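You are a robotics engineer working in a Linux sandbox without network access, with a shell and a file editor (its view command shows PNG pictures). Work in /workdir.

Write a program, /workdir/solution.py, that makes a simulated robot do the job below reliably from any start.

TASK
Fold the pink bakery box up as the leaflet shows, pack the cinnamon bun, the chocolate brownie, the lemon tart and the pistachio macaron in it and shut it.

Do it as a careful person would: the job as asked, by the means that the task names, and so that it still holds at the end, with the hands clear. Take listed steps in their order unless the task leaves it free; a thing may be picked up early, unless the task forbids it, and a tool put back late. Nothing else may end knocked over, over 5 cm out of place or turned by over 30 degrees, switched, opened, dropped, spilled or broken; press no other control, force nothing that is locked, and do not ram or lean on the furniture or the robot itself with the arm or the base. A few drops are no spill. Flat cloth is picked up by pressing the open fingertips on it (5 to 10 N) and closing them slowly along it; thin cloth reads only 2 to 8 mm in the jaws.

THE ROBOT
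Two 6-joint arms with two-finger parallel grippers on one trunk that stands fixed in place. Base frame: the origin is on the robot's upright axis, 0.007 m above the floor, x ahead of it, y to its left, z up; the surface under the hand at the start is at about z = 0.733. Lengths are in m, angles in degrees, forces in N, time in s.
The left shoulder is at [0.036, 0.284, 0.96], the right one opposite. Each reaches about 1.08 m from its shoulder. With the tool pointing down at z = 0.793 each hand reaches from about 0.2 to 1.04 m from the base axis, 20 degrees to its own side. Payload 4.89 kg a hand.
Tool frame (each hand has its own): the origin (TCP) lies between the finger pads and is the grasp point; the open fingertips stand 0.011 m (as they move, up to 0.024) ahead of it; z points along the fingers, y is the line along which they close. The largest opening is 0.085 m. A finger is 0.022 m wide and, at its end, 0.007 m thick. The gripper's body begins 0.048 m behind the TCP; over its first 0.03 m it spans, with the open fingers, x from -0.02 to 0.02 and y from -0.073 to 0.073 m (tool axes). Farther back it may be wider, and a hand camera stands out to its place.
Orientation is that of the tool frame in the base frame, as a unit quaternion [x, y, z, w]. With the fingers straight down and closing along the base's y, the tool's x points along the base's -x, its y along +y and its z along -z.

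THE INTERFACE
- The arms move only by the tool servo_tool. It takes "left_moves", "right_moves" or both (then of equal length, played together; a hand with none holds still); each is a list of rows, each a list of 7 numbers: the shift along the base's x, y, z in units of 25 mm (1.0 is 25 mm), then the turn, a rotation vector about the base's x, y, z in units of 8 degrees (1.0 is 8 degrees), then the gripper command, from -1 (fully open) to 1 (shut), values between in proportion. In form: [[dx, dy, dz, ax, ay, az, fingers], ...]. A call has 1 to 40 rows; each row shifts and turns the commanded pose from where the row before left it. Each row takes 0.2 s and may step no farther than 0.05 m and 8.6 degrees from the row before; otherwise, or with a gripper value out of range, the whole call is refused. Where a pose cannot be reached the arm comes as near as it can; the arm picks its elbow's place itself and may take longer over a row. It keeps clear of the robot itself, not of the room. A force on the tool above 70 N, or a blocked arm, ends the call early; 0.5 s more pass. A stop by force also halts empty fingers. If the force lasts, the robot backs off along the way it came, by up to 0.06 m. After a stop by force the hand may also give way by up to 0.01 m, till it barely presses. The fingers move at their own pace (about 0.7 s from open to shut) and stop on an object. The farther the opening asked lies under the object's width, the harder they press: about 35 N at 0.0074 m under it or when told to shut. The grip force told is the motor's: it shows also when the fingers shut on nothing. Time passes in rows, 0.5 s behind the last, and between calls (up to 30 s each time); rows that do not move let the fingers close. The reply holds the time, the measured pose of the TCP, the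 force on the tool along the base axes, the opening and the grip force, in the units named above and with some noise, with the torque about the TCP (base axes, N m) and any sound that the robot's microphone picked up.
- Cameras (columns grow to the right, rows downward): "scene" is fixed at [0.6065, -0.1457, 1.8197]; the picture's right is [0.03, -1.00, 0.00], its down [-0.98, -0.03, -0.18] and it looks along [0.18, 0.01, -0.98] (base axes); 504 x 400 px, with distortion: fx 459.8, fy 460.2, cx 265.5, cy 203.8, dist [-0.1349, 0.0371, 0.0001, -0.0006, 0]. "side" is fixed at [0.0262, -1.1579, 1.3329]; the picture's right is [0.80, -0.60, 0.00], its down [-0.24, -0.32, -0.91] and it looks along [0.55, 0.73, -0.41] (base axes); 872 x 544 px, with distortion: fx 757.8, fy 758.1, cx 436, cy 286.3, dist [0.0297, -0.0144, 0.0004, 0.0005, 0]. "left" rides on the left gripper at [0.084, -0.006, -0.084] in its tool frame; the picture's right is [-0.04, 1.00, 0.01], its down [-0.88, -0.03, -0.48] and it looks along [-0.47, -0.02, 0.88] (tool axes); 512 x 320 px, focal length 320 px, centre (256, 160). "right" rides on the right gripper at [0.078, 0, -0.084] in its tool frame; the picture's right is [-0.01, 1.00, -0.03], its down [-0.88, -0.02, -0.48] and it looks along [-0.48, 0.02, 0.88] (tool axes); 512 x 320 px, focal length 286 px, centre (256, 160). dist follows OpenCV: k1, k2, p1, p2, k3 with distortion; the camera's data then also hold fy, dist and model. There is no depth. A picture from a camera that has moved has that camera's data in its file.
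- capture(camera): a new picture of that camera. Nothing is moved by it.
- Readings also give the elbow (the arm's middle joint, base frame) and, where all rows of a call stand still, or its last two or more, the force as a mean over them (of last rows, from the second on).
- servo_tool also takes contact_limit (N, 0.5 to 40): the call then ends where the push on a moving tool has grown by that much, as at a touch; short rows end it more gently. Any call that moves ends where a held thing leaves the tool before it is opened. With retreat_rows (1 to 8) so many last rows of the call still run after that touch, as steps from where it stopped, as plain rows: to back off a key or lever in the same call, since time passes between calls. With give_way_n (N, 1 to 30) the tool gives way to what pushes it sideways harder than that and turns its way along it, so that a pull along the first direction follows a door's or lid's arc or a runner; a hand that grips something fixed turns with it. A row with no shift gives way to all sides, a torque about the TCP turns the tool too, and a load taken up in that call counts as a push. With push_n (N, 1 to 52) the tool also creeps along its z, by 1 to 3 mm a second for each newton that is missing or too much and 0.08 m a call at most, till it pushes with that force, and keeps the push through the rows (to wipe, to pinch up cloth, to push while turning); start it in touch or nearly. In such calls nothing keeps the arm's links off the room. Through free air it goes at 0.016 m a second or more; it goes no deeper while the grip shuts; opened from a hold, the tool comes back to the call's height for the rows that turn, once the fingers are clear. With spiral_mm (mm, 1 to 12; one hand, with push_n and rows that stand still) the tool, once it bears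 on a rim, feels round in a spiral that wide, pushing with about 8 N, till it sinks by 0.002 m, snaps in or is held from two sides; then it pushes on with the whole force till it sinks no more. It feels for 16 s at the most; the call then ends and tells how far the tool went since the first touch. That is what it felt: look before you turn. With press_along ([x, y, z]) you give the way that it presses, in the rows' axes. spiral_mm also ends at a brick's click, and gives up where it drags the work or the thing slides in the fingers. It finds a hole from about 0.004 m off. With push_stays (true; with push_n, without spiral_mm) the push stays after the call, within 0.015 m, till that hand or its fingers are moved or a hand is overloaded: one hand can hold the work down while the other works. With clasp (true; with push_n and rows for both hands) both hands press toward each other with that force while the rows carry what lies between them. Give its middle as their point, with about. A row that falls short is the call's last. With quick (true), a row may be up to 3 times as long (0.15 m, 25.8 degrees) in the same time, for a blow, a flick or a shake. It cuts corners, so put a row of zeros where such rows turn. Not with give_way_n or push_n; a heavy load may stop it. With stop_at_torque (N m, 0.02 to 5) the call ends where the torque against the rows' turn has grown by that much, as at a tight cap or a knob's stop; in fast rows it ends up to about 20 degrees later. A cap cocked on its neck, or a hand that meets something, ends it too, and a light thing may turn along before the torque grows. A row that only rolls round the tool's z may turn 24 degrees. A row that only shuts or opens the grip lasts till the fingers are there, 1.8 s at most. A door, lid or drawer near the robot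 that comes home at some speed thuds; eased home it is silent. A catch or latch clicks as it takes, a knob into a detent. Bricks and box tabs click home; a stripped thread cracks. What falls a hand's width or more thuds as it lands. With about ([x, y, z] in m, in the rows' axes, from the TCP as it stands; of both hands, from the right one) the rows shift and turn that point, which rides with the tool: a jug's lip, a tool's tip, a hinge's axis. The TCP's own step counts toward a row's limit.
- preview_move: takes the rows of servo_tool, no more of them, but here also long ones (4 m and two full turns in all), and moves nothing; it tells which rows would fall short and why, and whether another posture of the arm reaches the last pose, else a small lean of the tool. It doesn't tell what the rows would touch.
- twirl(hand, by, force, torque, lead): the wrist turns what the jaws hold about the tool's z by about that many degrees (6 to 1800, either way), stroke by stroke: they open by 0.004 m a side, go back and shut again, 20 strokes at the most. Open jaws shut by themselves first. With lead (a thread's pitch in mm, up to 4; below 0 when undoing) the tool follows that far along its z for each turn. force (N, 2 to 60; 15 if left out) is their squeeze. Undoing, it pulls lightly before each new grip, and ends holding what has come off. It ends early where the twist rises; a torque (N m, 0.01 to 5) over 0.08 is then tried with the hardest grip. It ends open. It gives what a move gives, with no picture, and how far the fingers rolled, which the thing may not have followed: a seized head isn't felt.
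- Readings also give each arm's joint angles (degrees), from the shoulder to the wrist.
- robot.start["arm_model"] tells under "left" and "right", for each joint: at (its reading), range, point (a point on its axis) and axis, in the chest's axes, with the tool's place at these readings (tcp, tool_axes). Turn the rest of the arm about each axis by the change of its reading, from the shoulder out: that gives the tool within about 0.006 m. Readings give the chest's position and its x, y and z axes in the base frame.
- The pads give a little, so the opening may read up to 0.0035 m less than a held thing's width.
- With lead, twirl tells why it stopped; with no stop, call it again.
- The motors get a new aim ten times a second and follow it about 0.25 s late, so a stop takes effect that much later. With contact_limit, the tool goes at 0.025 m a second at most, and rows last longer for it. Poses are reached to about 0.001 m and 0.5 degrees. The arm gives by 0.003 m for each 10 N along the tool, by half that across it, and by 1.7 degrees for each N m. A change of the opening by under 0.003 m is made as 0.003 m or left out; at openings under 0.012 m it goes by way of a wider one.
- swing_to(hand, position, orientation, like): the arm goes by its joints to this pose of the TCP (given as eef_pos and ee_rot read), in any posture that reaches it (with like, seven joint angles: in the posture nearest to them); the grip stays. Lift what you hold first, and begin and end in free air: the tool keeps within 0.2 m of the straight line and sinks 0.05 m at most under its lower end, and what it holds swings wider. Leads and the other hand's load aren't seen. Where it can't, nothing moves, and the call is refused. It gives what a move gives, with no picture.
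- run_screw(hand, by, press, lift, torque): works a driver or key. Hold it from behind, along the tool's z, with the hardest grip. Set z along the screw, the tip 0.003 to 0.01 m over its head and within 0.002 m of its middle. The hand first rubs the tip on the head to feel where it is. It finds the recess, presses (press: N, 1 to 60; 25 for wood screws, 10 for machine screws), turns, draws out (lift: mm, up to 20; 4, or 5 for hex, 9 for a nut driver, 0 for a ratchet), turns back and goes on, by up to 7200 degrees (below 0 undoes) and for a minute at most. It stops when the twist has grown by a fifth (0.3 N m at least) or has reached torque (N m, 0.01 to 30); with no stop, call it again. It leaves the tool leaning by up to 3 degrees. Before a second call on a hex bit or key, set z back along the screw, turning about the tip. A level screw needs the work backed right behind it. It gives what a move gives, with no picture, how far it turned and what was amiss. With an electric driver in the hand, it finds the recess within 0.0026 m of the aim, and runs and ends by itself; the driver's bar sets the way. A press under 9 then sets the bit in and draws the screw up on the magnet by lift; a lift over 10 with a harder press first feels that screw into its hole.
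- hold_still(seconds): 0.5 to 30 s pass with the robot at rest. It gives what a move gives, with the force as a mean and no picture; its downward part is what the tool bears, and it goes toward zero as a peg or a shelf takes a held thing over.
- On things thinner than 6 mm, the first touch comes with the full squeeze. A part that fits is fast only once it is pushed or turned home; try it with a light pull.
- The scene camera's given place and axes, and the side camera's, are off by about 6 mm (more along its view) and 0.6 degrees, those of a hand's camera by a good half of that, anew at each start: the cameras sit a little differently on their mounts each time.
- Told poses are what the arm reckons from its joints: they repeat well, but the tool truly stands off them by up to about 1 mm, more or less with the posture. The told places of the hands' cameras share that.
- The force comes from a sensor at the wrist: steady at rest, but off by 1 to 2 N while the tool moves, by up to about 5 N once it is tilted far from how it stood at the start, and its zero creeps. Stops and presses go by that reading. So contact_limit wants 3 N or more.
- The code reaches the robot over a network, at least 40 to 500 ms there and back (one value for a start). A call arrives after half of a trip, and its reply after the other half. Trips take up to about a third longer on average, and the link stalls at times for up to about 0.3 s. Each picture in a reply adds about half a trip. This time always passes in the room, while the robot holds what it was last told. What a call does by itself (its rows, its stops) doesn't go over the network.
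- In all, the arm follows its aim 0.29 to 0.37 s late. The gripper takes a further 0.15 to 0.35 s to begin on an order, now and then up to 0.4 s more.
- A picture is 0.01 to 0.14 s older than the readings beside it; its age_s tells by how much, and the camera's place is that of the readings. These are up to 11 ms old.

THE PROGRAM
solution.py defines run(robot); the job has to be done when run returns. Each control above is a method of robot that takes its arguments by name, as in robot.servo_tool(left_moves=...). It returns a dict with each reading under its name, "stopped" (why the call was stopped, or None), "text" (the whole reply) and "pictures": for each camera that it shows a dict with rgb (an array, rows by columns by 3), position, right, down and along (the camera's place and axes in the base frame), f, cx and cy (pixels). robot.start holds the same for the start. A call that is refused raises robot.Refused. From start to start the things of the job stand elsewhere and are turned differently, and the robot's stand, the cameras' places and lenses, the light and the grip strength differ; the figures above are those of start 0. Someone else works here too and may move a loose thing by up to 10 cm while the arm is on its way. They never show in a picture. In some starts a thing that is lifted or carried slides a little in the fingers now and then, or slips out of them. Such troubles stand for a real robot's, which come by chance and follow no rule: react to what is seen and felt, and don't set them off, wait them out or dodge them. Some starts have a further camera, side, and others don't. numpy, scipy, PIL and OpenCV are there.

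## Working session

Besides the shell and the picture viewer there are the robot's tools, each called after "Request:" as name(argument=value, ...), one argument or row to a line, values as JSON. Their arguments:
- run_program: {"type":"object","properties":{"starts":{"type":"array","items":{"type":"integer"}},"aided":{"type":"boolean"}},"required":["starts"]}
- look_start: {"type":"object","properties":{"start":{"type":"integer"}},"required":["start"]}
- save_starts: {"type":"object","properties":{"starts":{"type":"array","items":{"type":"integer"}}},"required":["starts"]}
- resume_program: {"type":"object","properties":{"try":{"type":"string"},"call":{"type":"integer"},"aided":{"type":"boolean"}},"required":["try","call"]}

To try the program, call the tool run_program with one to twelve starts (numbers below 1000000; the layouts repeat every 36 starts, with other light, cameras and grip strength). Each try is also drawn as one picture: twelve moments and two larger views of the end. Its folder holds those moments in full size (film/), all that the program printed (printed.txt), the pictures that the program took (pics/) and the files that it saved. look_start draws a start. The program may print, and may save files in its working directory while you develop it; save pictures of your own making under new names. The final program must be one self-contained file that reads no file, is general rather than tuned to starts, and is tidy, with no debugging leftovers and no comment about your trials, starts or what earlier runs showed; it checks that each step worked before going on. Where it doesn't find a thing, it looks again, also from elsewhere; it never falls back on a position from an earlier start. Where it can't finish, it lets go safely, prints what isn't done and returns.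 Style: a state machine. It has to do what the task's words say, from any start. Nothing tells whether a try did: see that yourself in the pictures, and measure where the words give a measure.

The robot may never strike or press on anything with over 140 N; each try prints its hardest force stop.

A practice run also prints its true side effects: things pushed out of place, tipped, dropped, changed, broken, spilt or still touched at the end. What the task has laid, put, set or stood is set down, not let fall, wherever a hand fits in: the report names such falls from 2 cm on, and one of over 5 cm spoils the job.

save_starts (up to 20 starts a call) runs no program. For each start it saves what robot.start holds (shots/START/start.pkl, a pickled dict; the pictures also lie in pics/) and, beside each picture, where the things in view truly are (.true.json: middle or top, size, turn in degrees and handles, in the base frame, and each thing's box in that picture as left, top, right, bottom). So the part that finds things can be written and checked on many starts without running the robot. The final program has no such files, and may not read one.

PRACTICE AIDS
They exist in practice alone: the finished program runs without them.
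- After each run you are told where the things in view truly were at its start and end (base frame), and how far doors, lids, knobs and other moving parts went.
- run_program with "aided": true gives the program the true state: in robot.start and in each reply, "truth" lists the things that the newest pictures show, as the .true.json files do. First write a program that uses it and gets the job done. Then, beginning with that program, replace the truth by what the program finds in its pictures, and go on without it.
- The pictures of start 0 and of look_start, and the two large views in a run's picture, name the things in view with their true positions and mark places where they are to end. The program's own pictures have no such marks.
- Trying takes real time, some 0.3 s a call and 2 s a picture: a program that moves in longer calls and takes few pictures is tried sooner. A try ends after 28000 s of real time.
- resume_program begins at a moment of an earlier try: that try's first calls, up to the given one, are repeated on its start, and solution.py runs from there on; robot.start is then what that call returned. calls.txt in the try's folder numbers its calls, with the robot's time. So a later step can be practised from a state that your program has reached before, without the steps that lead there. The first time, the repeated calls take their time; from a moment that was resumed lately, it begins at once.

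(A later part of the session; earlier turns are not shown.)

```bash
cd /workdir; wc -l src/*.py; cat src/f_job.py
```

```text
  157 src/a_geo.py
  187 src/b_see.py
  222 src/c_arms.py
  119 src/d_plan.py
  126 src/e_pastry.py
  529 src/f_job.py
   58 src/g_run.py
 1398 total
# ----------------------------------------------------------------- the job

class Job:
    """The states of the job. Each does one step, checks it and raises Failed if it has not worked."""

    def __init__(self, robot):
        self.robot, self.arms = robot, Arms(robot)
        self.mounts, self.angles, self.places, self.packed = {}, {}, {}, set()
        self.overview = self.edge = self.board = self.transfer = None
        self.pinching = self.locked = self.carrying = False

    @property
    def box(self):
        return self.arms.frame

    # ---- looking

    def look(self, camera):
        return View(camera, self.robot.capture(camera=camera)['pictures'][camera], self.mounts)

    def look_from(self, hand, pose):
        self.arms.travel(hand, pose)
        return self.look(hand)

    def look_over(self, hand, point=(0, 0, 0), distance=200):
        self.park(*set(HANDS) - {hand})
        return self.look_from(hand, overlooking(self.box, hand, point, distance))

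    def park(self, *hands):
        """Takes hands up and back, out of the scene camera's way and out of each other's."""
        for hand in hands:
            here, place = self.arms.aim(hand).position, self.box.from_base(PARKING[hand])
            if np.linalg.norm(here - place) > 20:
                self.arms.rise(hand, max(170 - here[2], 0))
                self.arms.travel(hand, Pose(place, stance(-self.box.yaw), OPEN))

    def follow(self, fit):
        if fit.share < 0.35:
            raise Failed('the box is not seen as expected')
        self.arms.frame = fit.frame

    def locate(self, views, **options):
        self.follow(fit_box(views, self.box, self.angles, **options))

    def find_box(self, **options):
        """Searches the whole table for the box, from the scene camera and failing that from the hands."""
        self.park(*HANDS)
        for camera in ('scene', 'right', 'left'):
            view = self.look_over(camera, distance=400) if camera in HANDS else self.look(camera)
            fit = fit_box([view], search_box(view, self.box, self.angles), self.angles, **options)
            if fit.share > 0.35:
                self.arms.frame = fit.frame
                return view
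        raise Failed('the box is nowhere to be seen')

    def find_box_again(self):
        self.locate([self.find_box(), self.look_over('left')])
        self.park('left')

    def check(self, view, hinge, angle, tolerance=15):
        """Checks that a hinge stands at about this angle, and follows the box if it has slid."""
        fit = fit_fold([view, self.look('scene')], self.box, self.angles, hinge, angle)
        self.follow(fit)
        self.angles.update({name: fit.angles[name] for name in fit.angles if name in ('back', hinge)})
        if abs(self.angles[hinge] - angle) > tolerance:
            raise Failed(f'the fold stands at {self.angles[hinge]:.0f} degrees instead of {angle}')

    # ---- the flat blank

    def find_blank(self):
        self.mounts.update({camera: np.zeros(6) for camera in ('scene',) + HANDS})
        self.arms.frame = Frame(WORKPLACE)
        self.overview = self.find_box(searches=(20, 10, 5, 2), height=5)

    def place_blank(self):
        """Feels the table's height and slides the blank to where both arms can work on it."""
        arms, rotation = self.arms, stance(0, 180, 6)
        self.park('left')
        views = [self.overview, self.look_from('right', at((-60, -90, 210), stance(70, 200, 10), OPEN)),
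                 self.look_from('right', at((-20, -70, 150), rotation, OPEN))]
        self.locate(views, searches=(25, 12, 5, 2), height=15, calibrate=True)
        arms.move('right', at((-20, -70, 20), rotation, 0, 5))
        if not arms.move('right', at((-20, -70, -15), rotation), step=2, contact_limit=3):
            raise Failed('the hand did not meet the blank')
        arms.frame = self.box.moved(w=arms.tip('right', x=HALF_FINGER)[2] - CARD)
        self.locate(views, searches=(5, 2), calibrate=True)
        self.edge = search_table_edge(self.overview, self.box)
        self.board = search_board(self.overview, self.edge)
        place, press = place_for_blank(self.edge, self.board, self.box), at((-20, -70, -5), rotation, rows=4)
        for _ in range(5):
            way = self.box.from_base(place.origin) * (1, 1, 0)
            if np.linalg.norm(way) < 7:
                break
            arms.move('right', shifted(press, 20 * W, 2), press)
            arms.move('right', shifted(press, way * (0.3, 0.6, 0)), shifted(press, 1.2 * way), step=3)
            arms.rise('right', 25)
            arms.frame = self.box.moved(*0.85 * way)
            self.locate([self.look('scene')], searches=(45, 22, 10, 5, 2))
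        arms.rise('right', 80)
        views = [self.look_from(hand, at((u, v, 170), turned, OPEN)) for hand, u, v, turned in (
            ('right', -40, -75, rotation), ('right', -40, -160, PRYING),
            ('left', -70, 130, PINCHING), ('left', -20, 110, HOLDING))]
        self.locate(views + [self.look('scene')], searches=(15, 8, 4, 2, 1), calibrate=True)
        if np.linalg.norm(self.box.origin - place.origin) > 14:
            raise Failed('the blank has not come to its place')

    # ---- sides and ears

    def pry(self, hand, pad, width, lifts, push):
        """Works a flat panel's edge up by the friction of one pad; returns the table's height as felt."""
        arms, outward = self.arms, pad(1, 0).position - pad(0, 0).position

        def felt(axis):
            return (arms.aim(hand).position - pad(0, 0).position) @ axis

        def lifted(angle):
            arms.move(hand, pad(width + 8, table + 3, 2), pad(width + 6, table - 0.5, 2),
                      pad(width + 3, table - 0.5, 2))
            unloaded = arms.force(hand)
            if not arms.move(hand, pad(width - 14, table - 0.5), step=1.5, contact_limit=5):
                raise Failed("the finger did not meet the card's edge")
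            depth, more = felt(outward), 3.0
            for _ in range(5):
                depth -= more
                arms.move(hand, pad(depth, table - 0.5, 2))
                more = min(2.5, 0.28 * (push - (arms.force(hand) - unloaded) @ outward))
                if more < 0.4:
                    break
            arms.move(hand, *[pad(depth + width * (cos(a) - 1), table + width * sin(a))
                              for a in np.linspace(3, angle, angle // 5 + 1)], Pose(rows=4))
            loaded = arms.force(hand)
            arms.move(hand, pad(width + 8, table + 0.88 * width * sin(angle), 3))
            return np.linalg.norm(loaded - arms.force(hand)) > 2

        arms.move(hand, pad(width - 15, 14, 4))
        if not arms.move(hand, pad(width - 15, -6), step=1.5, contact_limit=3):
            raise Failed('the finger did not meet the card')
        table = felt(W) - CARD
        arms.move(hand, pad(width - 15, table + 8), pad(width + 8, table + 8, 2))
        for lift in lifts:
            for _ in range(3):
                if lifted(lift):
                    break
        return table

    def raise_side(self, side):
        """Pries a side up and holds it far over, so that it stays nearly upright when it springs back."""
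        arms, width, rotation = self.arms, 53.5, leaning(90 - 90 * side, 3.5) * PRYING

        def pad(out, w, rows=1, v=45):
            return at((side * (86.5 + out), v, w), rotation, OPEN, rows, y=-side * OPEN / 2)

        def over(angle):
            return pad(41.5 * cos(angle) + 1.5 * sin(angle), table + 1.5 + 41.5 * sin(angle) - 1.5 * cos(angle), v=-5)

        arms.hold_down('left', (3, 78, 6), HOLDING, 40)
        arms.travel('right', pad(width - 15, 90, v=-30))
        if self.angles.get(('side', side), 0) < 15:
            table = self.pry('right', pad, width, (20, 40), 14)
        else:
            table = 0
            arms.move('right', pad(width + 8, 70, 2, -5))
        arms.move('right', pad(width + 6, table + 2, 3, -5), Pose(),
                  *[pad(width * cos(a) - 1, table + width * sin(a) - 12, v=-5) for a in np.linspace(16, 90, 13)])
        arms.move('right', *[over(a) for a in (100, 110, 120, 130, 139)])
        arms.wait(30)
        arms.move('right', *[over(a) for a in (115, 90, 60)], pad(25, 90, 2, -5))
        self.check(self.look_from('right', facing((55 * side, -50, 30), PRYING)), ('side', side), 80)

    def sweep_ear(self, hand, side, end, rotation, start, seconds):
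        """Sweeps an ear round until it nearly lies on its side wall; it springs back to a right angle."""
        arms, hinge = self.arms, (88 if self.locked else 91, 88, 0)

        def behind(angle, w=19):
            tip = np.interp(angle, (20, 110), (46, 40)) * arc(V, -U, angle) + 14 * arc(U, V, angle) + hinge + w * W
            return at(tip * (side, end, 1), rotation)

        arms.travel(hand, behind(start, 90))
        arms.move(hand, behind(start), step=30)
        arms.move(hand, *[behind(a) for a in np.arange(158, start + 8, -14.4)[::-1]], Pose(rows=5 * seconds))
        arms.move(hand, *[behind(a) for a in (130, 105, 80, 65)], behind(65, 90))
        self.check(self.look_from(hand, facing((60 * side, 85 * end, 30), rotation)), ('ear', side, end), 88)

    def turn_back_ear(self, side):
        self.arms.hold_down('left', (3, 78, 6), HOLDING, 40)
        self.angles['side', side] = 75
        self.sweep_ear('right', side, BACK, stance(90), -32, 1.6)

    def turn_front_ear(self, side):
        """Turns a front ear in, and then pushes its side upright until the ears stand on the base."""
        arms = self.arms
        if side == FAR:
            hand, rotation, v = 'right', stance(90, 180, 10), 0
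            arms.hold_down('left', (-60, 185, 5), BESIDE, 30)
        else:
            hand, rotation, v = 'left', BESIDE, 70
            arms.hold_down('right', (0, -48, 5), stance(90, -90, 18), 35)
            arms.let_up('left')
        self.sweep_ear(hand, side, FRONT, rotation, -32, 1.6)
        arms.move(hand, at((125 * side, v, 90), rotation, rows=5), at((125 * side, v, 42), rotation, rows=4))
        met = arms.move(hand, at((88 * side, v, 42), rotation), step=3, contact_limit=5)
        arms.move(hand, at((122 * side, v, 42), rotation, rows=6), at((122 * side, v, 95), rotation, rows=2))
        if not met:
            raise Failed('the side is not standing')
        self.angles['side', side] = 80

    # ---- the front wall

    def raise_front(self):
        """Pries the front wall's long strip up so far that a finger gets under it."""
        arms = self.arms

        def pad(out, w, rows=1, lean=20):
            return at((0, 148.5 + out, w), leaning(90, 3.5) * stance(0, 180, lean), OPEN, rows, y=OPEN / 2)

        arms.hold_down('right', (0, -48, 5), stance(90, -90, 18), 35)
        arms.travel('left', pad(38, 90))
        table = self.pry('left', pad, 53.5, (36, 48), 13)
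        arms.move('left', pad(60, table + 2, 3), pad(50, table + 2, 2), *[
            pad(110.5 * cos(a) - 59, table + 110.5 * sin(a) - 17, lean=np.interp(a, (30, 70), (20, 28)))
            for a in np.linspace(12, 86, 14)])
        arms.move('left', *[at((0, v, w), PINCHING, OPEN, 3, y=OPEN / 2) for v, w in ((152, 85), (204, 60))],
                  at((0, 165, 130), ROLLING, OPEN, 3))
        self.angles['top'] = 18
        self.check(self.look_from('left', facing((0, 150, 30), ROLLING)), 'front', 32, 12)

    def roll_front(self):
        """Rolls the front wall over the ears while the right hand keeps the sides upright by the back ears."""
        arms, astride = self.arms, stance(90, -90, 10)

        def finger(*points):
            return [at((0, v, w), ROLLING) for v, w in points]

        def outer(v, w, gap=OPEN, lean=0.0, rows=1):
            return at((0, v, w), leaning(90, lean) * PINCHING, gap, rows, y=gap / 2)

        arms.let_up('right')
        arms.travel('right', at((0, -92, 100), astride, 80))
        arms.move('right', *[at((0, -92, w), astride, gap, 4) for w, gap in ((60, 80), (54, 72), (49, 62), (38, 62))])
        if 'inner' not in self.angles:
            arms.travel('left', at((0, 222, 130), ROLLING, 0, 4), at((0, 222, 48), ROLLING, 0, 4))
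            arms.move('left', *finger((191, 49), (177, 64), (161, 77), (144, 88), (126, 97), (106, 104)))
            arms.move('left', *finger((92, 103), (76, 99), (65, 92), (56, 83), (50, 71), (47, 58), (47, 49),
                                      (50, 41), (54, 35), (59, 30), (62, 28)), step=5)
            arms.wait(8)
            arms.move('left', *finger((50, 41), (48, 58), (60, 85), (90, 125)), step=12)
            self.angles.update(front=48, top=48, inner=48)
        arms.travel('left', outer(145, 115, rows=4), outer(145, 30, lean=10, rows=4))
        arms.move('left', *[outer(93 + 53 * cos(a), 53 * sin(a) - 10, lean=10 + 0.7 * (a - 45))
                            for a in (45, 55, 65, 75, 85, 90)])
        self.pinching = True
        arms.move('left', outer(93, 43, 50, 41, 5), Pose(rows=2), outer(93, 43, 46, 28, 3))
        for bend, w in ((90, 40), (105, 34), (120, 28), (135, 23), (150, 19), (165, 17), (180, 16)):
            span = 39 * arc(W, -V, bend) + CARD / 2 * arc(V, W, bend) + (0, -8.5, 54.6 - w)
            gap, lean = min(np.linalg.norm(span), 46), bearing(-span[1], span[2]) * (bend < 180)
            arms.move('left', outer(93, w, gap, lean, 3))
            if arms.squeeze('left') > 15 and arms.gap('left') > 35:
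                raise Failed('the wall has jammed in the jaws')
        arms.move('left', PINCH, Pose(rows=3))
        if arms.squeeze('left') < 5 or arms.gap('left') > 20:
            raise Failed('the rolled wall is not between the jaws')

    def lock_front(self):
        """Presses the rolled wall down, easing and renewing the pinch on it, until its tabs click in."""
        arms, rotation = self.arms, stance(90, -90, 35)
        arms.move('right', shifted(arms.aim('right'), 70 * W, 5))
        arms.move('right', at((40, -20, 110), rotation, 0, 5),
                  *[at((64, v, w), rotation, rows=3) for v, w in ((25, 85), (94.5, 85), (94.5, 64))])
        for _ in range(10):
            if arms.clicks or arms.force('right')[2] > 52:
                break
            arms.move('right', shifted(arms.aim('right'), -3.5 * W, 2))
            if arms.force('right')[2] > 15 and not arms.clicks:
                arms.move('left', Pose(gap=12), Pose(rows=3))
                arms.move('left', Pose(gap=PINCH.gap), Pose(rows=3))
        arms.move('right', at((64, 94.5, 85), rotation, rows=3), at((64, 25, 90), rotation, rows=3),
                  at((20, -40, 140), rotation))
        if not arms.clicks:
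            raise Failed("the front wall's tabs have not clicked in")
        self.locked = True
        self.angles.update(front=90, top=85, inner=95)
        for side in (NEAR, FAR):
            self.angles.update({('side', side): 90, ('ear', side, FRONT): 90})

    # ---- back wall and lid

    def pinch_tray(self, press=0):
        """Holds the tray by its front wall, bearing down by so many mm; returns the pose of the hold."""
        arms = self.arms
        if not self.pinching:
            arms.travel('left', shifted(PINCH, 90 * W)._replace(gap=34), PINCH._replace(gap=34, rows=5))
            self.pinching = True
        pinch = Pose(np.r_[arms.aim('left').position[:2], PINCH.position[2]], arms.aim('left').rotation, 1, 3)
        arms.move('left', shifted(pinch, -press * W, 3))
        return pinch

    def release_tray(self):
        if self.pinching:
            self.pinching = False
            self.arms.move('left', Pose(gap=34 if self.locked else 75, rows=3), Pose(rows=3))
            self.arms.rise('left', 100)

    def place_tray(self):
        """Slides the tray, by its front wall, to where the lid and the pastries are handy."""
        arms, place = self.arms, place_for_tray(self.edge, self.board, self.box)
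        pinch = self.pinch_tray()
        arms.travel('right', OVER_LID)
        arms.frame = place
        arms.move('left', pinch._replace(rows=10), step=12)
        self.locate([self.look_from('right', shifted(OVER_LID, -70 * W)), self.look('scene')])

    def square_ear(self, side):
        """Creases a back ear anew, so that it is out of the back wall's way."""
        self.pinch_tray()
        self.sweep_ear('right', side, BACK, stance(90), 50, 6)

    def raise_back(self, radius):
        """Tips the tray so that a finger gets under the lid, and raises lid and back wall with it."""
        arms, pinch, under = self.arms, self.pinch_tray(), behind_lid(17, radius + 6, 4)
        arms.travel('right', at((0, -radius - 190, 170), under.rotation))
        arms.move('left', *[tipped(pinch, a) for a in np.linspace(0, 26, 9)])
        arms.move('right', shifted(under, -70 * V, 4), under)
        arms.move('left', *[tipped(pinch, a) for a in np.linspace(23, 0, 8)])
        arms.move('right', *[behind_lid(a, radius + np.interp(a, (17, 50), (6, 0))) for a in np.linspace(25, 105, 14)])
        arms.wait(8)
        arms.move('right', *[behind_lid(a, radius) for a in range(95, 30, -10)], behind_lid(30, radius + 70),
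                  behind_lid(55, 330))
        self.angles['lid'] = 6
        self.check(self.look_from('right', OVER_LID), 'back', 36, 20)

    def bend_rim(self, side):
        """Twists a wing, or the flap, to a right angle between the jaws; it springs half way back."""
        arms, astride = self.arms, partial(astride_rim, side, 32)
        self.pinch_tray(7)
        arms.travel('right', *[astride_rim(side, a, 0, 45, 60, off=40) for a in (68, *range(62, 31, -5))])
        arms.move('right', astride(0, 45, 20, 5))
        arms.move('right', *[astride(*way, 2) for way in ((15, 52, 15), (30, 60, 12), (50, 70, 9), (70, 82, 6))])
        arms.move('right', *[astride(a, a + 8, 6) for a in np.linspace(80, 110 if side else 100, 5)])
        arms.move('right', *[astride(*way, 2) for way in ((90, 102, 14), (75, 94, 24), (60, 86, 34), (45, 80, 44))])
        arms.move('right', *[astride_rim(side, a, 45, 80, 44) for a in np.linspace(37, 68 if side else 56, 5)])
        self.check(self.look_from('right', OVER_LID), ('wing', side) if side else 'flap', 50, 20)

    def lay_lid_flat(self):
        def on_inside(angle, rows=1):
            up, inward = lid_axes(angle)
            return at(BACK_HINGE + 165 * up + CARD / 2 * inward, leaning(180, 10) * stance(0, 90, min(angle, 15)),
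                      rows=rows, x=HALF_FINGER, y=-7)

        self.pinch_tray()
        self.arms.travel('right', shifted(on_inside(55), 110 * W), on_inside(55, 4),
                         *[on_inside(a) for a in np.linspace(50, 0, 11)], Pose(rows=10))
        self.arms.rise('right', 90)
        self.angles['lid'] = 2
        self.check(self.look_from('right', facing((0, -235, 20), stance(90, -90, 5), 190)), 'back', 0)

    def crease_wing(self, side):
        """Presses a wing down onto the flat lid; it springs back to just past a right angle."""
        arms = self.arms
        self.pinch_tray(7)
        arms.travel('right', shifted(on_wing(side, 25), 90 * W), on_wing(side, 25, 4))
        arms.move('right', *[on_wing(side, a, 3) for a in (35, 50, 65, 80, 95, 110, 125, 140, 152, 164, 175)])
        arms.wait(10)
        arms.move('right', *[on_wing(side, a) for a in range(160, 60, -15)], shifted(on_wing(side, 70), 70 * W, 3))
        self.check(self.look_from('right', facing((20 * side, -235, 20), stance(90, -90, 5))), ('wing', side), 100, 12)

    # ---- packing

    def spot(self, view, name, around, reach):
        """How like a pastry the best match near a place is, and where that match stands."""
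        place = search_pastry(view, PASTRIES[name], footing(self.box, self.board, around), reach)[1]
        return search_pastry(view, PASTRIES[name], footing(self.box, self.board, place), 15)

    def find_pastries(self):
        """Looks over the tray and the board, and then round them until every pastry has been seen."""
        self.release_tray()
        self.park(*HANDS)
        views = [self.look('scene'), self.look_over('left')]
        self.locate(views)
        self.board = search_board(views[0], self.edge)
        middle, scores = self.box.from_base(self.board.origin), dict.fromkeys(PASTRIES, 0)
        for aside in (0 * U, -120 * U, 120 * U, 120 * V):
            views.append(self.look_over('left', middle + aside, 280))
            for view, name in product(views, PASTRIES):
                score, place = self.spot(view, name, self.board.toward(self.box, 0.3), 300)
                if score > scores[name]:
                    scores[name], self.places[name] = score, place
            if min(scores.values()) > SURE:
                break
            views.clear()
        if min(scores.values()) < LIKELY:
            raise Failed(f'the {min(scores, key=scores.get)} is nowhere to be seen')
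        self.packed = {name for name in self.packed if in_tray(self.box, self.places[name])}

    def choose_pastry(self):
        """Plans how the next pastry is to be taken, and goes over it for a close look."""
        waiting = [name for name in PASTRIES if name not in self.packed]
        if not waiting:
            return 'check the contents'
        self.transfer = max((plan_transfer(self.box, self.angles, self.board, self.places, name) for name in waiting),
                            key=lambda transfer: transfer.merit)
        name, hand, expected = self.transfer.name, self.transfer.hand, self.places[self.transfer.name]
        if in_tray(self.box, expected):  # It has slipped in: it is set straight once, if the fingers fit round it.
            self.packed.add(name)
            if self.transfer.merit < 6:
                return 'choose a pastry'
        self.park(*set(HANDS) - {hand})
        hover = drawn_back(self.taking(), 70)._replace(gap=PASTRIES[name].width + 20, rows=3)
        self.arms.travel(hand, shifted(hover, 25 * W), hover, Pose())
        score, place = self.spot(self.look(hand), name, expected, 60)
        if score < LIKELY:
            raise Failed(f'the {name} is not where it was seen')
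        self.places[name] = place
        twist = ((place.yaw - expected.yaw + 45) % 90 - 45) * PASTRIES[name].square
        if np.linalg.norm(place.origin - expected.origin) > 15 or abs(twist) > 15:
            raise Failed(f'the {name} has moved')
        self.transfer = self.transfer._replace(take=self.transfer.take + twist)

    def taking(self):
        name = self.transfer.name
        return grasp(PASTRIES[name], self.box.from_base(self.places[name].origin), self.transfer.take, self.transfer.lean)

    def pick_pastry(self):
        """Closes the jaws on the pastry little by little, until they just hold it."""
        arms, name, hand = self.arms, self.transfer.name, self.transfer.hand
        width = PASTRIES[name].width
        around = self.taking()._replace(gap=width + 20)
        arms.move(hand, drawn_back(around, 42)._replace(rows=3))
        if arms.move(hand, around, step=3, contact_limit=3):
            raise Failed(f'the fingers met something beside the {name}')
        arms.move(hand, Pose(gap=width + 5, rows=3))
        self.carrying = arms.grip_gently(hand, width - 15, PASTRIES[name].soft)
        if not self.carrying:
            arms.move(hand, around)
            raise Failed(f'the {name} is not between the jaws')

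    def set_down(self, pose):
        """Carries the pastry over the walls to a place, lowers it until it stands and lets go."""
        arms, name, hand = self.arms, self.transfer.name, self.transfer.hand
        pose, height = pose._replace(gap=None), grasp(PASTRIES[name], CARRY * W, 0, self.transfer.lean).position[2]
        for end in (arms.aim(hand), pose):
            self.carrying = arms.carry(hand, shifted(end, (height - end.position[2]) * W, 6))
            if not self.carrying:
                raise Failed(f'the {name} has slipped out of the jaws')
        if not arms.move(hand, shifted(pose, 8 * W), step=4, contact_limit=3):
            arms.move(hand, shifted(pose, -1.5 * W), step=1.5, contact_limit=3)
        if arms.aim(hand).position[2] > pose.position[2] + 16:
            raise Failed(f'the {name} did not get down to its place')
        self.carrying = False
        arms.move(hand, Pose(gap=arms.aim(hand).gap + 13, rows=3), Pose(rows=2))
        arms.move(hand, drawn_back(arms.aim(hand), 35), shifted(drawn_back(arms.aim(hand), 35), 55 * W), step=15)

    def pack_pastry(self):
        _, name, hand, lean, _, slot, heading = self.transfer
        self.set_down(grasp(PASTRIES[name], slot, heading, lean))
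        self.places[name] = self.box.moved(*slot)
        self.packed.add(name)
        view = self.look_over(hand)
        self.locate([view])
        self.see_in_tray([view], name)
        return 'choose a pastry'

    def see_in_tray(self, views, name):
        score, place = max((self.spot(view, name, self.places[name], 15) for view in views), key=lambda seen: seen[0])
        if score < LIKELY:
            raise Failed(f'the {name} is not seen in the tray')
        self.places[name] = place

    def check_contents(self):
        views = [self.look_over('right'), self.look_over('left')]
        self.locate(views + [self.look('scene')])
        for name in PASTRIES:
            self.see_in_tray(views, name)

    # ---- shutting

    def lower_lid(self):
        """Brings the lid over with the right hand and leaves that hand on it."""
        arms, holding = self.arms, stance(-90, 100, 45)
        if self.angles['back'] + self.angles['lid'] > 130:
            arms.travel('right', shifted(on_lid(45, 128), 60 * W), on_lid(45, 128, 3), on_lid(64, 128, 4))
            return
        arms.hold_down('left', (0, 82, 65), holding, 12)
        arms.travel('right', behind_lid(55, 330), behind_lid(35, 300), behind_lid(22, 270), behind_lid(22, 203, 3))
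        arms.move('right', *[behind_lid(a, 203) for a in np.linspace(29, 90, 9)])
        arms.move('right', *[on_lid(a, np.interp(a, (0, 70), (145, 128))) for a in (10, 20, 30, 40, 50, 58, 64)])
        arms.let_up('left', (0, 12, 16))
        arms.move('left', at((0, 150, 85), holding, rows=3))

    def shut_lid(self):
        """Tucks the flap in while the right hand props the back wall, and presses the lid home."""
        arms = self.arms

        def prop(v, w, rows):
            return at((0, v, w), stance(90, -90, 30), rows=rows, x=-HALF_FINGER)

        arms.travel('left', at((0, 150, 150), on_flap(26, 47).rotation, rows=3),
                    on_flap(26, 47, 3, 25), on_flap(26, 50, 3), on_flap(25, 56))
        arms.move('right', shifted(arms.aim('right'), (0, -15, 25), 2), prop(-116, 90, 4), prop(-112, 46, 3),
                  prop(-97.5, 46, 3))
        arms.move('left', *[shifted(on_flap(slope, bend), -deeper * V, 3) for slope, bend, deeper in (
            (24, 65, 3), (23, 80, 4), (22, 92, 5), (20, 103, 6), (16, 104, 6), (13, 102, 6), (11, 98, 7))])
        arms.move('right', prop(-104, 46, 2), prop(-104, 90, 2), on_lid(68, 110, 4))
        unloaded = arms.force('right')[2]
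        for angle in (78, 82, 86, 90, 91.5):
            arms.move('right', on_lid(angle, 110, 3))
            if angle == 78:
                arms.move('left', *[shifted(arms.aim('left'), way, 3) for way in ((0, 40, 15), (0, 50, 70))])
            if arms.force('right')[2] > unloaded + 10:
                break
        arms.wait(10)
        arms.rise('right', 120)
        self.park('right')
        self.angles.update({'back': 90, 'lid': 55, 'flap': 87, ('wing', NEAR): 92, ('wing', FAR): 92})
        self.check(self.look_from('left', facing((0, 0, 70), PINCHING, 230)), 'lid', 95, 7)
        self.park('left')

    # ---- after a failure

    def let_go(self):
        """Puts back what is carried and takes both hands off the work."""
        if self.carrying:
            self.set_down(self.taking())
        for hand in HANDS:
            self.arms.let_up(hand)
        self.park('right')
        self.release_tray()
        self.park('left')
```

```bash
cd /workdir; cat src/g_run.py src/a_geo.py; cat dev/b.sh; cat dev/hook.py
```

```text
# ------------------------------------------------------- the state machine

State = namedtuple('State', 'action arguments fallback', defaults=((), None))
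STATES = {
    'find the blank': State(Job.find_blank),
    'place the blank': State(Job.place_blank, fallback='find the blank'),
    'raise the near side': State(Job.raise_side, [NEAR]),
    'raise the far side': State(Job.raise_side, [FAR]),
    'turn the far back ear': State(Job.turn_back_ear, [FAR]),
    'turn the near back ear': State(Job.turn_back_ear, [NEAR]),
    'turn the far front ear': State(Job.turn_front_ear, [FAR]),
    'turn the near front ear': State(Job.turn_front_ear, [NEAR]),
    'raise the front wall': State(Job.raise_front),
    'roll the front wall': State(Job.roll_front),
    'lock the front wall': State(Job.lock_front, fallback='roll the front wall'),
    'place the tray': State(Job.place_tray),
    'square the far back ear': State(Job.square_ear, [FAR]),
    'square the near back ear': State(Job.square_ear, [NEAR]),
    'raise the back wall': State(Job.raise_back, [245]),
    'bend the near wing': State(Job.bend_rim, [NEAR]),
    'bend the far wing': State(Job.bend_rim, [FAR]),
    'bend the flap': State(Job.bend_rim, [0]),
    'lay the lid flat': State(Job.lay_lid_flat),
    'crease the near wing': State(Job.crease_wing, [NEAR]),
    'crease the far wing': State(Job.crease_wing, [FAR]),
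    'raise the lid': State(Job.raise_back, [203]),
    'find the pastries': State(Job.find_pastries),
    'choose a pastry': State(Job.choose_pastry, fallback='find the pastries'),
    'pick the pastry up': State(Job.pick_pastry, fallback='find the pastries'),
    'pack the pastry': State(Job.pack_pastry, fallback='find the pastries'),
    'check the contents': State(Job.check_contents, fallback='find the pastries'),
    'lower the lid': State(Job.lower_lid),
    'shut the lid': State(Job.shut_lid, fallback='lower the lid'),
}
FOLLOWING = dict(zip(STATES, [*list(STATES)[1:], None]))
TRIES = 4


def run(robot):
    job, state, failures, troubled = Job(robot), 'find the blank', Counter(), False
    while state:
        action, arguments, fallback = STATES[state]
        try:
            if troubled:
                job.let_go()
                if state != 'find the blank':
                    job.find_box_again()
            state, troubled = action(job, *arguments) or FOLLOWING[state], False
        except (Failed, robot.Refused) as trouble:
            print(f'Could not {state}: {trouble}.')
            failures[state] += 1
            if failures[state] == TRIES:
                with suppress(Failed, robot.Refused):
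                    job.let_go()
                print('Not done:', ', '.join(list(STATES)[list(STATES).index(state):]) + '.')
                return
            state, troubled = fallback or state, True
    print('The box is folded, packed and shut.')
"""Folds the pink bakery box, packs the four pastries in it and shuts it.

Lengths are in mm and angles in degrees. Work is planned in the box's frame: its
origin lies on the table under the middle of the base, u points to the far side
wall, v to the front wall (the robot's left) and w up.
"""
from collections import Counter, namedtuple
from contextlib import suppress
from functools import partial
from itertools import product

import cv2
import numpy as np
from scipy.ndimage import map_coordinates
from scipy.optimize import least_squares
from scipy.spatial.distance import cdist
from scipy.spatial.transform import Rotation

HANDS = ('left', 'right')
U, V, W = np.eye(3)
NEAR, FAR = -1, 1
BACK, FRONT = -1, 1


class Failed(Exception):
    """A step has not worked."""


# ---------------------------------------------------------------- geometry

def sin(angle):
    return np.sin(np.radians(angle))


def cos(angle):
    return np.cos(np.radians(angle))


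def bearing(x, y):
    return np.degrees(np.arctan2(y, x))


def turn(axis, angle):
    return Rotation.from_rotvec(np.multiply(axis, angle), degrees=True)


def arc(first, second, angle):
    """The direction that lies at this angle from the first axis toward the second."""
    return cos(angle) * first + sin(angle) * second


class Frame:
    """A level frame, placed in the robot's base frame."""

    def __init__(self, origin=(0, 0, 0), yaw=0.0):
        self.origin, self.yaw, self.rotation = np.array(origin, float), yaw, turn(W, yaw)

    def to_base(self, points):
        return self.rotation.apply(points) + self.origin

    def from_base(self, points):
        return self.rotation.apply(points - self.origin, inverse=True)

    def moved(self, u=0.0, v=0.0, w=0.0, yaw=0.0):
        return Frame(self.to_base([u, v, w]), self.yaw + yaw)

    def toward(self, other, share):
        return Frame(self.origin + share * (other.origin - self.origin), self.yaw + share * (other.yaw - self.yaw))

    def distance(self, other):
        """About how far the ends of the blank move between two places."""
        return np.hypot(np.linalg.norm(other.origin - self.origin), 4 * (other.yaw - self.yaw))


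CARD = 3.0
Panel = namedtuple('Panel', 'parent hinge axis corners')


def cut_blank():
    """The panels of the flat blank, each with the hinge that joins it to its parent."""
    panels = {}

    def add(name, parent, hinge, outward, corners):
        panels[name] = Panel(parent, hinge * outward + CARD / 2 * W, np.cross(outward, W),
                             np.array([(u, v, CARD / 2) for u, v in corners]))

    def strip(name, parent, v0, v1, u0, u1):
        add(name, parent, abs(v0), np.sign(v1) * V, [(-u0, v0), (u0, v0), (u1, v1), (-u1, v1)])

    strip('base', None, -91.5, 91.5, 86.5, 86.5)
    strip('front', 'base', 91.5, 144.6, 88, 88)
    strip('top', 'front', 144.6, 151.6, 84.5, 84.5)
    strip('inner', 'top', 151.6, 202, 84.5, 81.5)
    strip('back', 'base', -91.5, -144.6, 88, 88)
    strip('lid', 'back', -144.6, -318, 83.5, 83.5)
    strip('flap', 'lid', -318, -365, 78, 66.5)
    side = [(86.5, -88.2), (140.2, -88.2), (140.2, 88.2), (86.5, 88.2)]
    ear = [(90, 88.2), (138.8, 88.2), (138.8, 128), (129, 148.2), (90, 148.2)]
    wing = [(82, 152.5), (100, 160), (110, 171), (128, 201), (128, 295), (82, 313)]
    for s in (NEAR, FAR):
        add(('side', s), 'base', 86.5, s * U, [(s * u, v) for u, v in side])
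        add(('wing', s), 'lid', 82, s * U, [(s * u, -v) for u, v in wing])
        for end in (BACK, FRONT):
            add(('ear', s, end), ('side', s), 88.2, end * V, [(s * u, end * v) for u, v in ear])
    return panels


PANELS = cut_blank()
Rims = namedtuple('Rims', 'panel point outward cut')


def trace_rims():
    """Points along the edges of the flat panels; those that are on no crease are on a cut."""
    rims = []
    for index, (name, panel) in enumerate(PANELS.items()):
        creases = [other for other in PANELS.values() if other is panel or other.parent == name]
        for start, end in zip(np.roll(panel.corners, 1, axis=0), panel.corners):
            length = np.linalg.norm(end - start)
            outward = np.cross(end - start, W) / length
            outward *= np.sign(outward @ (start - panel.corners.mean(axis=0)))
            for point in np.linspace(start, end, int(length / 3) + 1)[1:-1]:
                cut = all(np.linalg.norm(np.cross(point - crease.hinge, crease.axis)) > 3 for crease in creases)
                rims.append((index, point, outward, cut))
    return Rims(*map(np.array, zip(*rims)))


RIMS = trace_rims()


def folded(angles):
    """Each panel's transform from the flat blank when the hinges stand at these angles."""
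    placed = {None: np.eye(4)}
    for name, panel in PANELS.items():
        bend = np.eye(4)
        bend[:3, :3] = turn(panel.axis, angles.get(name, 0)).as_matrix()
        bend[:3, 3] = panel.hinge - bend[:3, :3] @ panel.hinge
        placed[name] = placed[panel.parent] @ bend
    return np.array([placed[name] for name in PANELS])


def transform(matrices, points):
    return np.einsum('...ij,...j', matrices[..., :3, :3], points) + matrices[..., :3, 3]


def first_hit(shape, eye, points):
    """The share of its way at which each ray from the eye to a point meets the folded card, if it does."""
    hits = np.full(len(points), np.inf)
    for matrix, panel in zip(np.linalg.inv(shape), PANELS.values()):
        start, ends = transform(matrix, eye), transform(matrix, points)
        share = (CARD / 2 - start[2]) / (ends[:, 2] - start[2] + 1e-9)
        offsets = (start + share[:, None] * (ends - start))[:, None] - panel.corners
        turns = np.cross(offsets, np.roll(offsets, 1, axis=1))[..., 2]
        inside = (turns.min(axis=1) * turns.max(axis=1) > 0) & (share > 0)
        hits[inside] = np.minimum(hits, share)[inside]
    return hits


#!/bin/bash
# b.sh [extra python]: development build
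cd /workdir; cat src/[a-z]_*.py dev/hook.py dev/extra.py > solution.py; echo "$1" >> solution.py; python3 -c "import ast;ast.parse(open('/workdir/solution.py').read())"


# ======================= development only
import pickle, time, traceback
np.set_printoptions(precision=1, suppress=True, linewidth=200)
AB = {'right side':'RS','left side':'LS','right front ear':'RFE','left front ear':'LFE','right back ear':'RBE','left back ear':'LBE','front wall':'FW','wall top':'WT','inner wall':'IW','back wall':'BW','lid':'LID','lid flap':'FLAP','right lid wing':'RW','left lid wing':'LW'}
def log(*a, both=False):
    for n in ('log.txt', 'sum.txt')[:1 + both]:
        with open(n, 'a') as f: print(*a, file=f)
fm = lambda x, d=0: ','.join(f'{v:.{d}f}' for v in np.round(x, d) + 0.0)
class Proxy:
    def __init__(s, robot):
        s.robot, s.start, s.Refused = robot, robot.start, robot.Refused
        s.n = 0; s.ang = {}; s.shown = {}; s.T = {}; s.job = None; s.clock = 0; s.note(robot.start)
    def note(s, r):
        s.T.update({t['name']: t for t in r.get('truth', [])}); s.clock = r.get('clock', s.clock)
        s.ang.update({AB[n[16:]]: t['now'] for n, t in s.T.items() if 'now' in t and n[16:] in AB})
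    def err(s):
        b = s.T.get('pink bakery box'); f = s.job.box
        return f"[{fm(f.from_base(np.array(b['centre']) * 1000) - [0, 0, 1.5])} {(b['yaw'] - f.yaw) % 360 - 180:.0f} {b['tilt']}]".replace('-0 ', '0 ') if b else ''
    def news(s, shown):
        new = {k: v for k, v in s.ang.items() if abs(v - shown.get(k, 0)) > (1.4 if shown is s.shown else 2.4)}; shown.update(new); e = s.err()
        out = (e if e != shown.get('box') else '') + ' ' + ' '.join(f'{k}{v:.0f}' for k, v in new.items()); shown['box'] = e
        for n, t in s.T.items():
            if 'box' not in n and 'centre' in t:
                c = np.array(t['centre']) * 1000
                if np.linalg.norm(c - shown.setdefault(n, c)) > 2.5: out += f" {n.split()[-1]}({fm(s.job.box.from_base(c))})" + (f"t{t['tilt']}" if t.get('tilt') else ''); shown[n] = c
        return out
    def call(s, name, kw):
        r = getattr(s.robot, name)(**kw); s.n += 1; s.note(r); A = s.job.arms; out = f'#{s.n} {s.clock:.0f}s '
        if name == 'capture':
            c = kw['camera']; out += c
            pickle.dump(dict(camera=c, picture=r['pictures'][c], T=s.T, ang=s.ang, state=s.state, box=(s.job.box.origin, s.job.box.yaw), angles=s.job.angles, mounts=s.job.mounts, reading={k: v for k, v in A.reading.items() if k[:4] in ('left', 'righ')}), open(f'v{s.n:03d}_{c}.pkl', 'wb'))
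        else:
            old, A.reading = A.reading, r
            for h in HANDS:
                if h + '_moves' in kw: out += f"{h[0].upper()}({fm(A.tip(h))}) F({fm(A.force(h))}) g{A.gap(h):.0f}/{A.squeeze(h):.0f} "
            A.reading = old
            if r['stopped']: out += 'STOP '
            if r['stopped'] and 'contact_limit' not in kw: log('   stop:', r['stopped'][:70], both='left the tool' not in r['stopped'])
            out += ' '.join(l for l in r['text'].split('\n') if 'heard' in l)
        log(out, s.news(s.shown)); return r
    def servo_tool(s, **kw): return s.call('servo_tool', kw)
    def hold_still(s, **kw): return s.call('hold_still', kw)
    def capture(s, **kw): return s.call('capture', kw)
def plain(x):
    if isinstance(x, Frame): return ('#F', x.origin, x.yaw)
    if isinstance(x, View): return ('#V', x.camera, x.picture)
    if isinstance(x, tuple) and hasattr(x, '_fields'): return ('#N', type(x).__name__, [plain(y) for y in x])
    if isinstance(x, dict): return {k: plain(v) for k, v in x.items()}
    if isinstance(x, list): return [plain(v) for v in x]
    return x
def rich(x, mounts):
    if isinstance(x, tuple) and len(x) == 3 and isinstance(x[0], str) and x[0][0] == '#':
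        return Frame(*x[1:]) if x[0] == '#F' else View(x[1], x[2], mounts) if x[0] == '#V' else globals()[x[1]](*[rich(y, mounts) for y in x[2]])
    if isinstance(x, dict): return {k: rich(v, mounts) for k, v in x.items()}
    if isinstance(x, list): return [rich(v, mounts) for v in x]
    return x
class Halt(BaseException): pass
def short(name): return '_'.join(w for w in name.split() if w not in ('the', 'a', 'wall'))
class DevJob(Job):
    def __init__(s, robot):
        P = Proxy(robot); super().__init__(P); P.job = s; s._resume = None; s._sum = {}; s._notes = []; P.state = ''
        if RESUME:
            d = pickle.load(open(f'/workdir/runs/{RESUME[0]}/st{RESUME[1]}.pkl', 'rb')); P.n = RESUME[1]; P.ang = d['ang']; P.T = {**d['T'], **P.T}
            s.mounts.update(d['job'].pop('mounts')); s.__dict__.update(rich(d['job'], s.mounts)); s.arms.__dict__.update(rich(d['arms'], s.mounts)); s._resume = RESUME[2] if len(RESUME) > 2 else d['state']; P.news(s._sum); P.news(P.shown)
    def follow(s, fit):
        before = s.box; o = dict(calibrate='blank' in s.robot.state)
        try: return super().follow(fit)
        finally:
            share = fit.share
            if share < 0.6: s._notes.append(f'{share:.0%}')
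            log(f'   locate {fm(before.from_base(s.box.origin))} {s.box.yaw - before.yaw:.1f} share {share:.2f}', s.robot.err(), *([f'{c[0]}({fm(v, 1)})' for c, v in s.mounts.items() if v.any()] if o.get('calibrate') else []))
    def check(s, view, hinge, *a):
        try: super().check(view, hinge, *a)
        finally: s._notes.append(f'~{s.angles[hinge]:.0f}')
    def spot(s, view, name, *a):
        score, place = super().spot(view, name, *a); t = s.robot.T.get(name)
        e = f"({fm(s.box.from_base(place.origin)[:2] - s.box.from_base(np.array(t['centre']) * 1000)[:2])})" if t else ''
        log('   spot', name.split()[1], view.camera, f'{score:.2f}', fm(s.box.from_base(place.origin)), e)
        if s.robot.state[:4] in ('choo', 'pack'): s._notes.append(f'{score:.2f}{e}')
        return score, place
    def after(s, state, ang): pass
def wrapped(name, action):
    def act(s, *a):
        if s._resume: state, s._resume = s._resume, None; return state
        P = s.robot; P.state = short(name); n = P.n
        pickle.dump(dict(state=name, ang=P.ang, T=P.T, job=plain({k: v for k, v in s.__dict__.items() if k not in ('robot', 'arms') and k[0] != '_'}), arms=plain({k: v for k, v in s.arms.__dict__.items() if k not in ('robot', 'reading')})), open(f'st{n}.pkl', 'wb'))
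        if P.state == UNTIL: raise Halt()
        log('==', P.state)
        try: return action(s, *a)
        except (Failed, P.Refused) as e:
            log('   FAILED', e); s._notes.append(f'FAILED {e}'); FAILS.append(e)
            if len(FAILS) > MAXFAILS: raise Halt()
            raise
        finally:
            t = s.transfer
            if P.state == 'choose_pastry' and P.n > n: s._notes.insert(0, f'{t.name.split()[1]} {t.hand[0]}{t.lean} m{t.merit:.0f}')
            if P.state == 'pick_pastry_up': s._notes.append(f'g{s.arms.gap(t.hand):.0f}/{s.arms.squeeze(t.hand):.1f}')
            log(f'{P.state}#{n}', *s._notes, P.news(s._sum), both=True); s._notes.clear(); s.after(P.state, P.ang); P.state = 'recover'
    return act
for _n, _s in STATES.items(): STATES[_n] = _s._replace(action=wrapped(_n, _s.action))
RESUME = None; UNTIL = None; FAILS = []; MAXFAILS = 99; Job = DevJob; _run = run
def run(robot):
    try: _run(robot)
    except Halt: pass
    except Exception: log(traceback.format_exc(), both=True)
```

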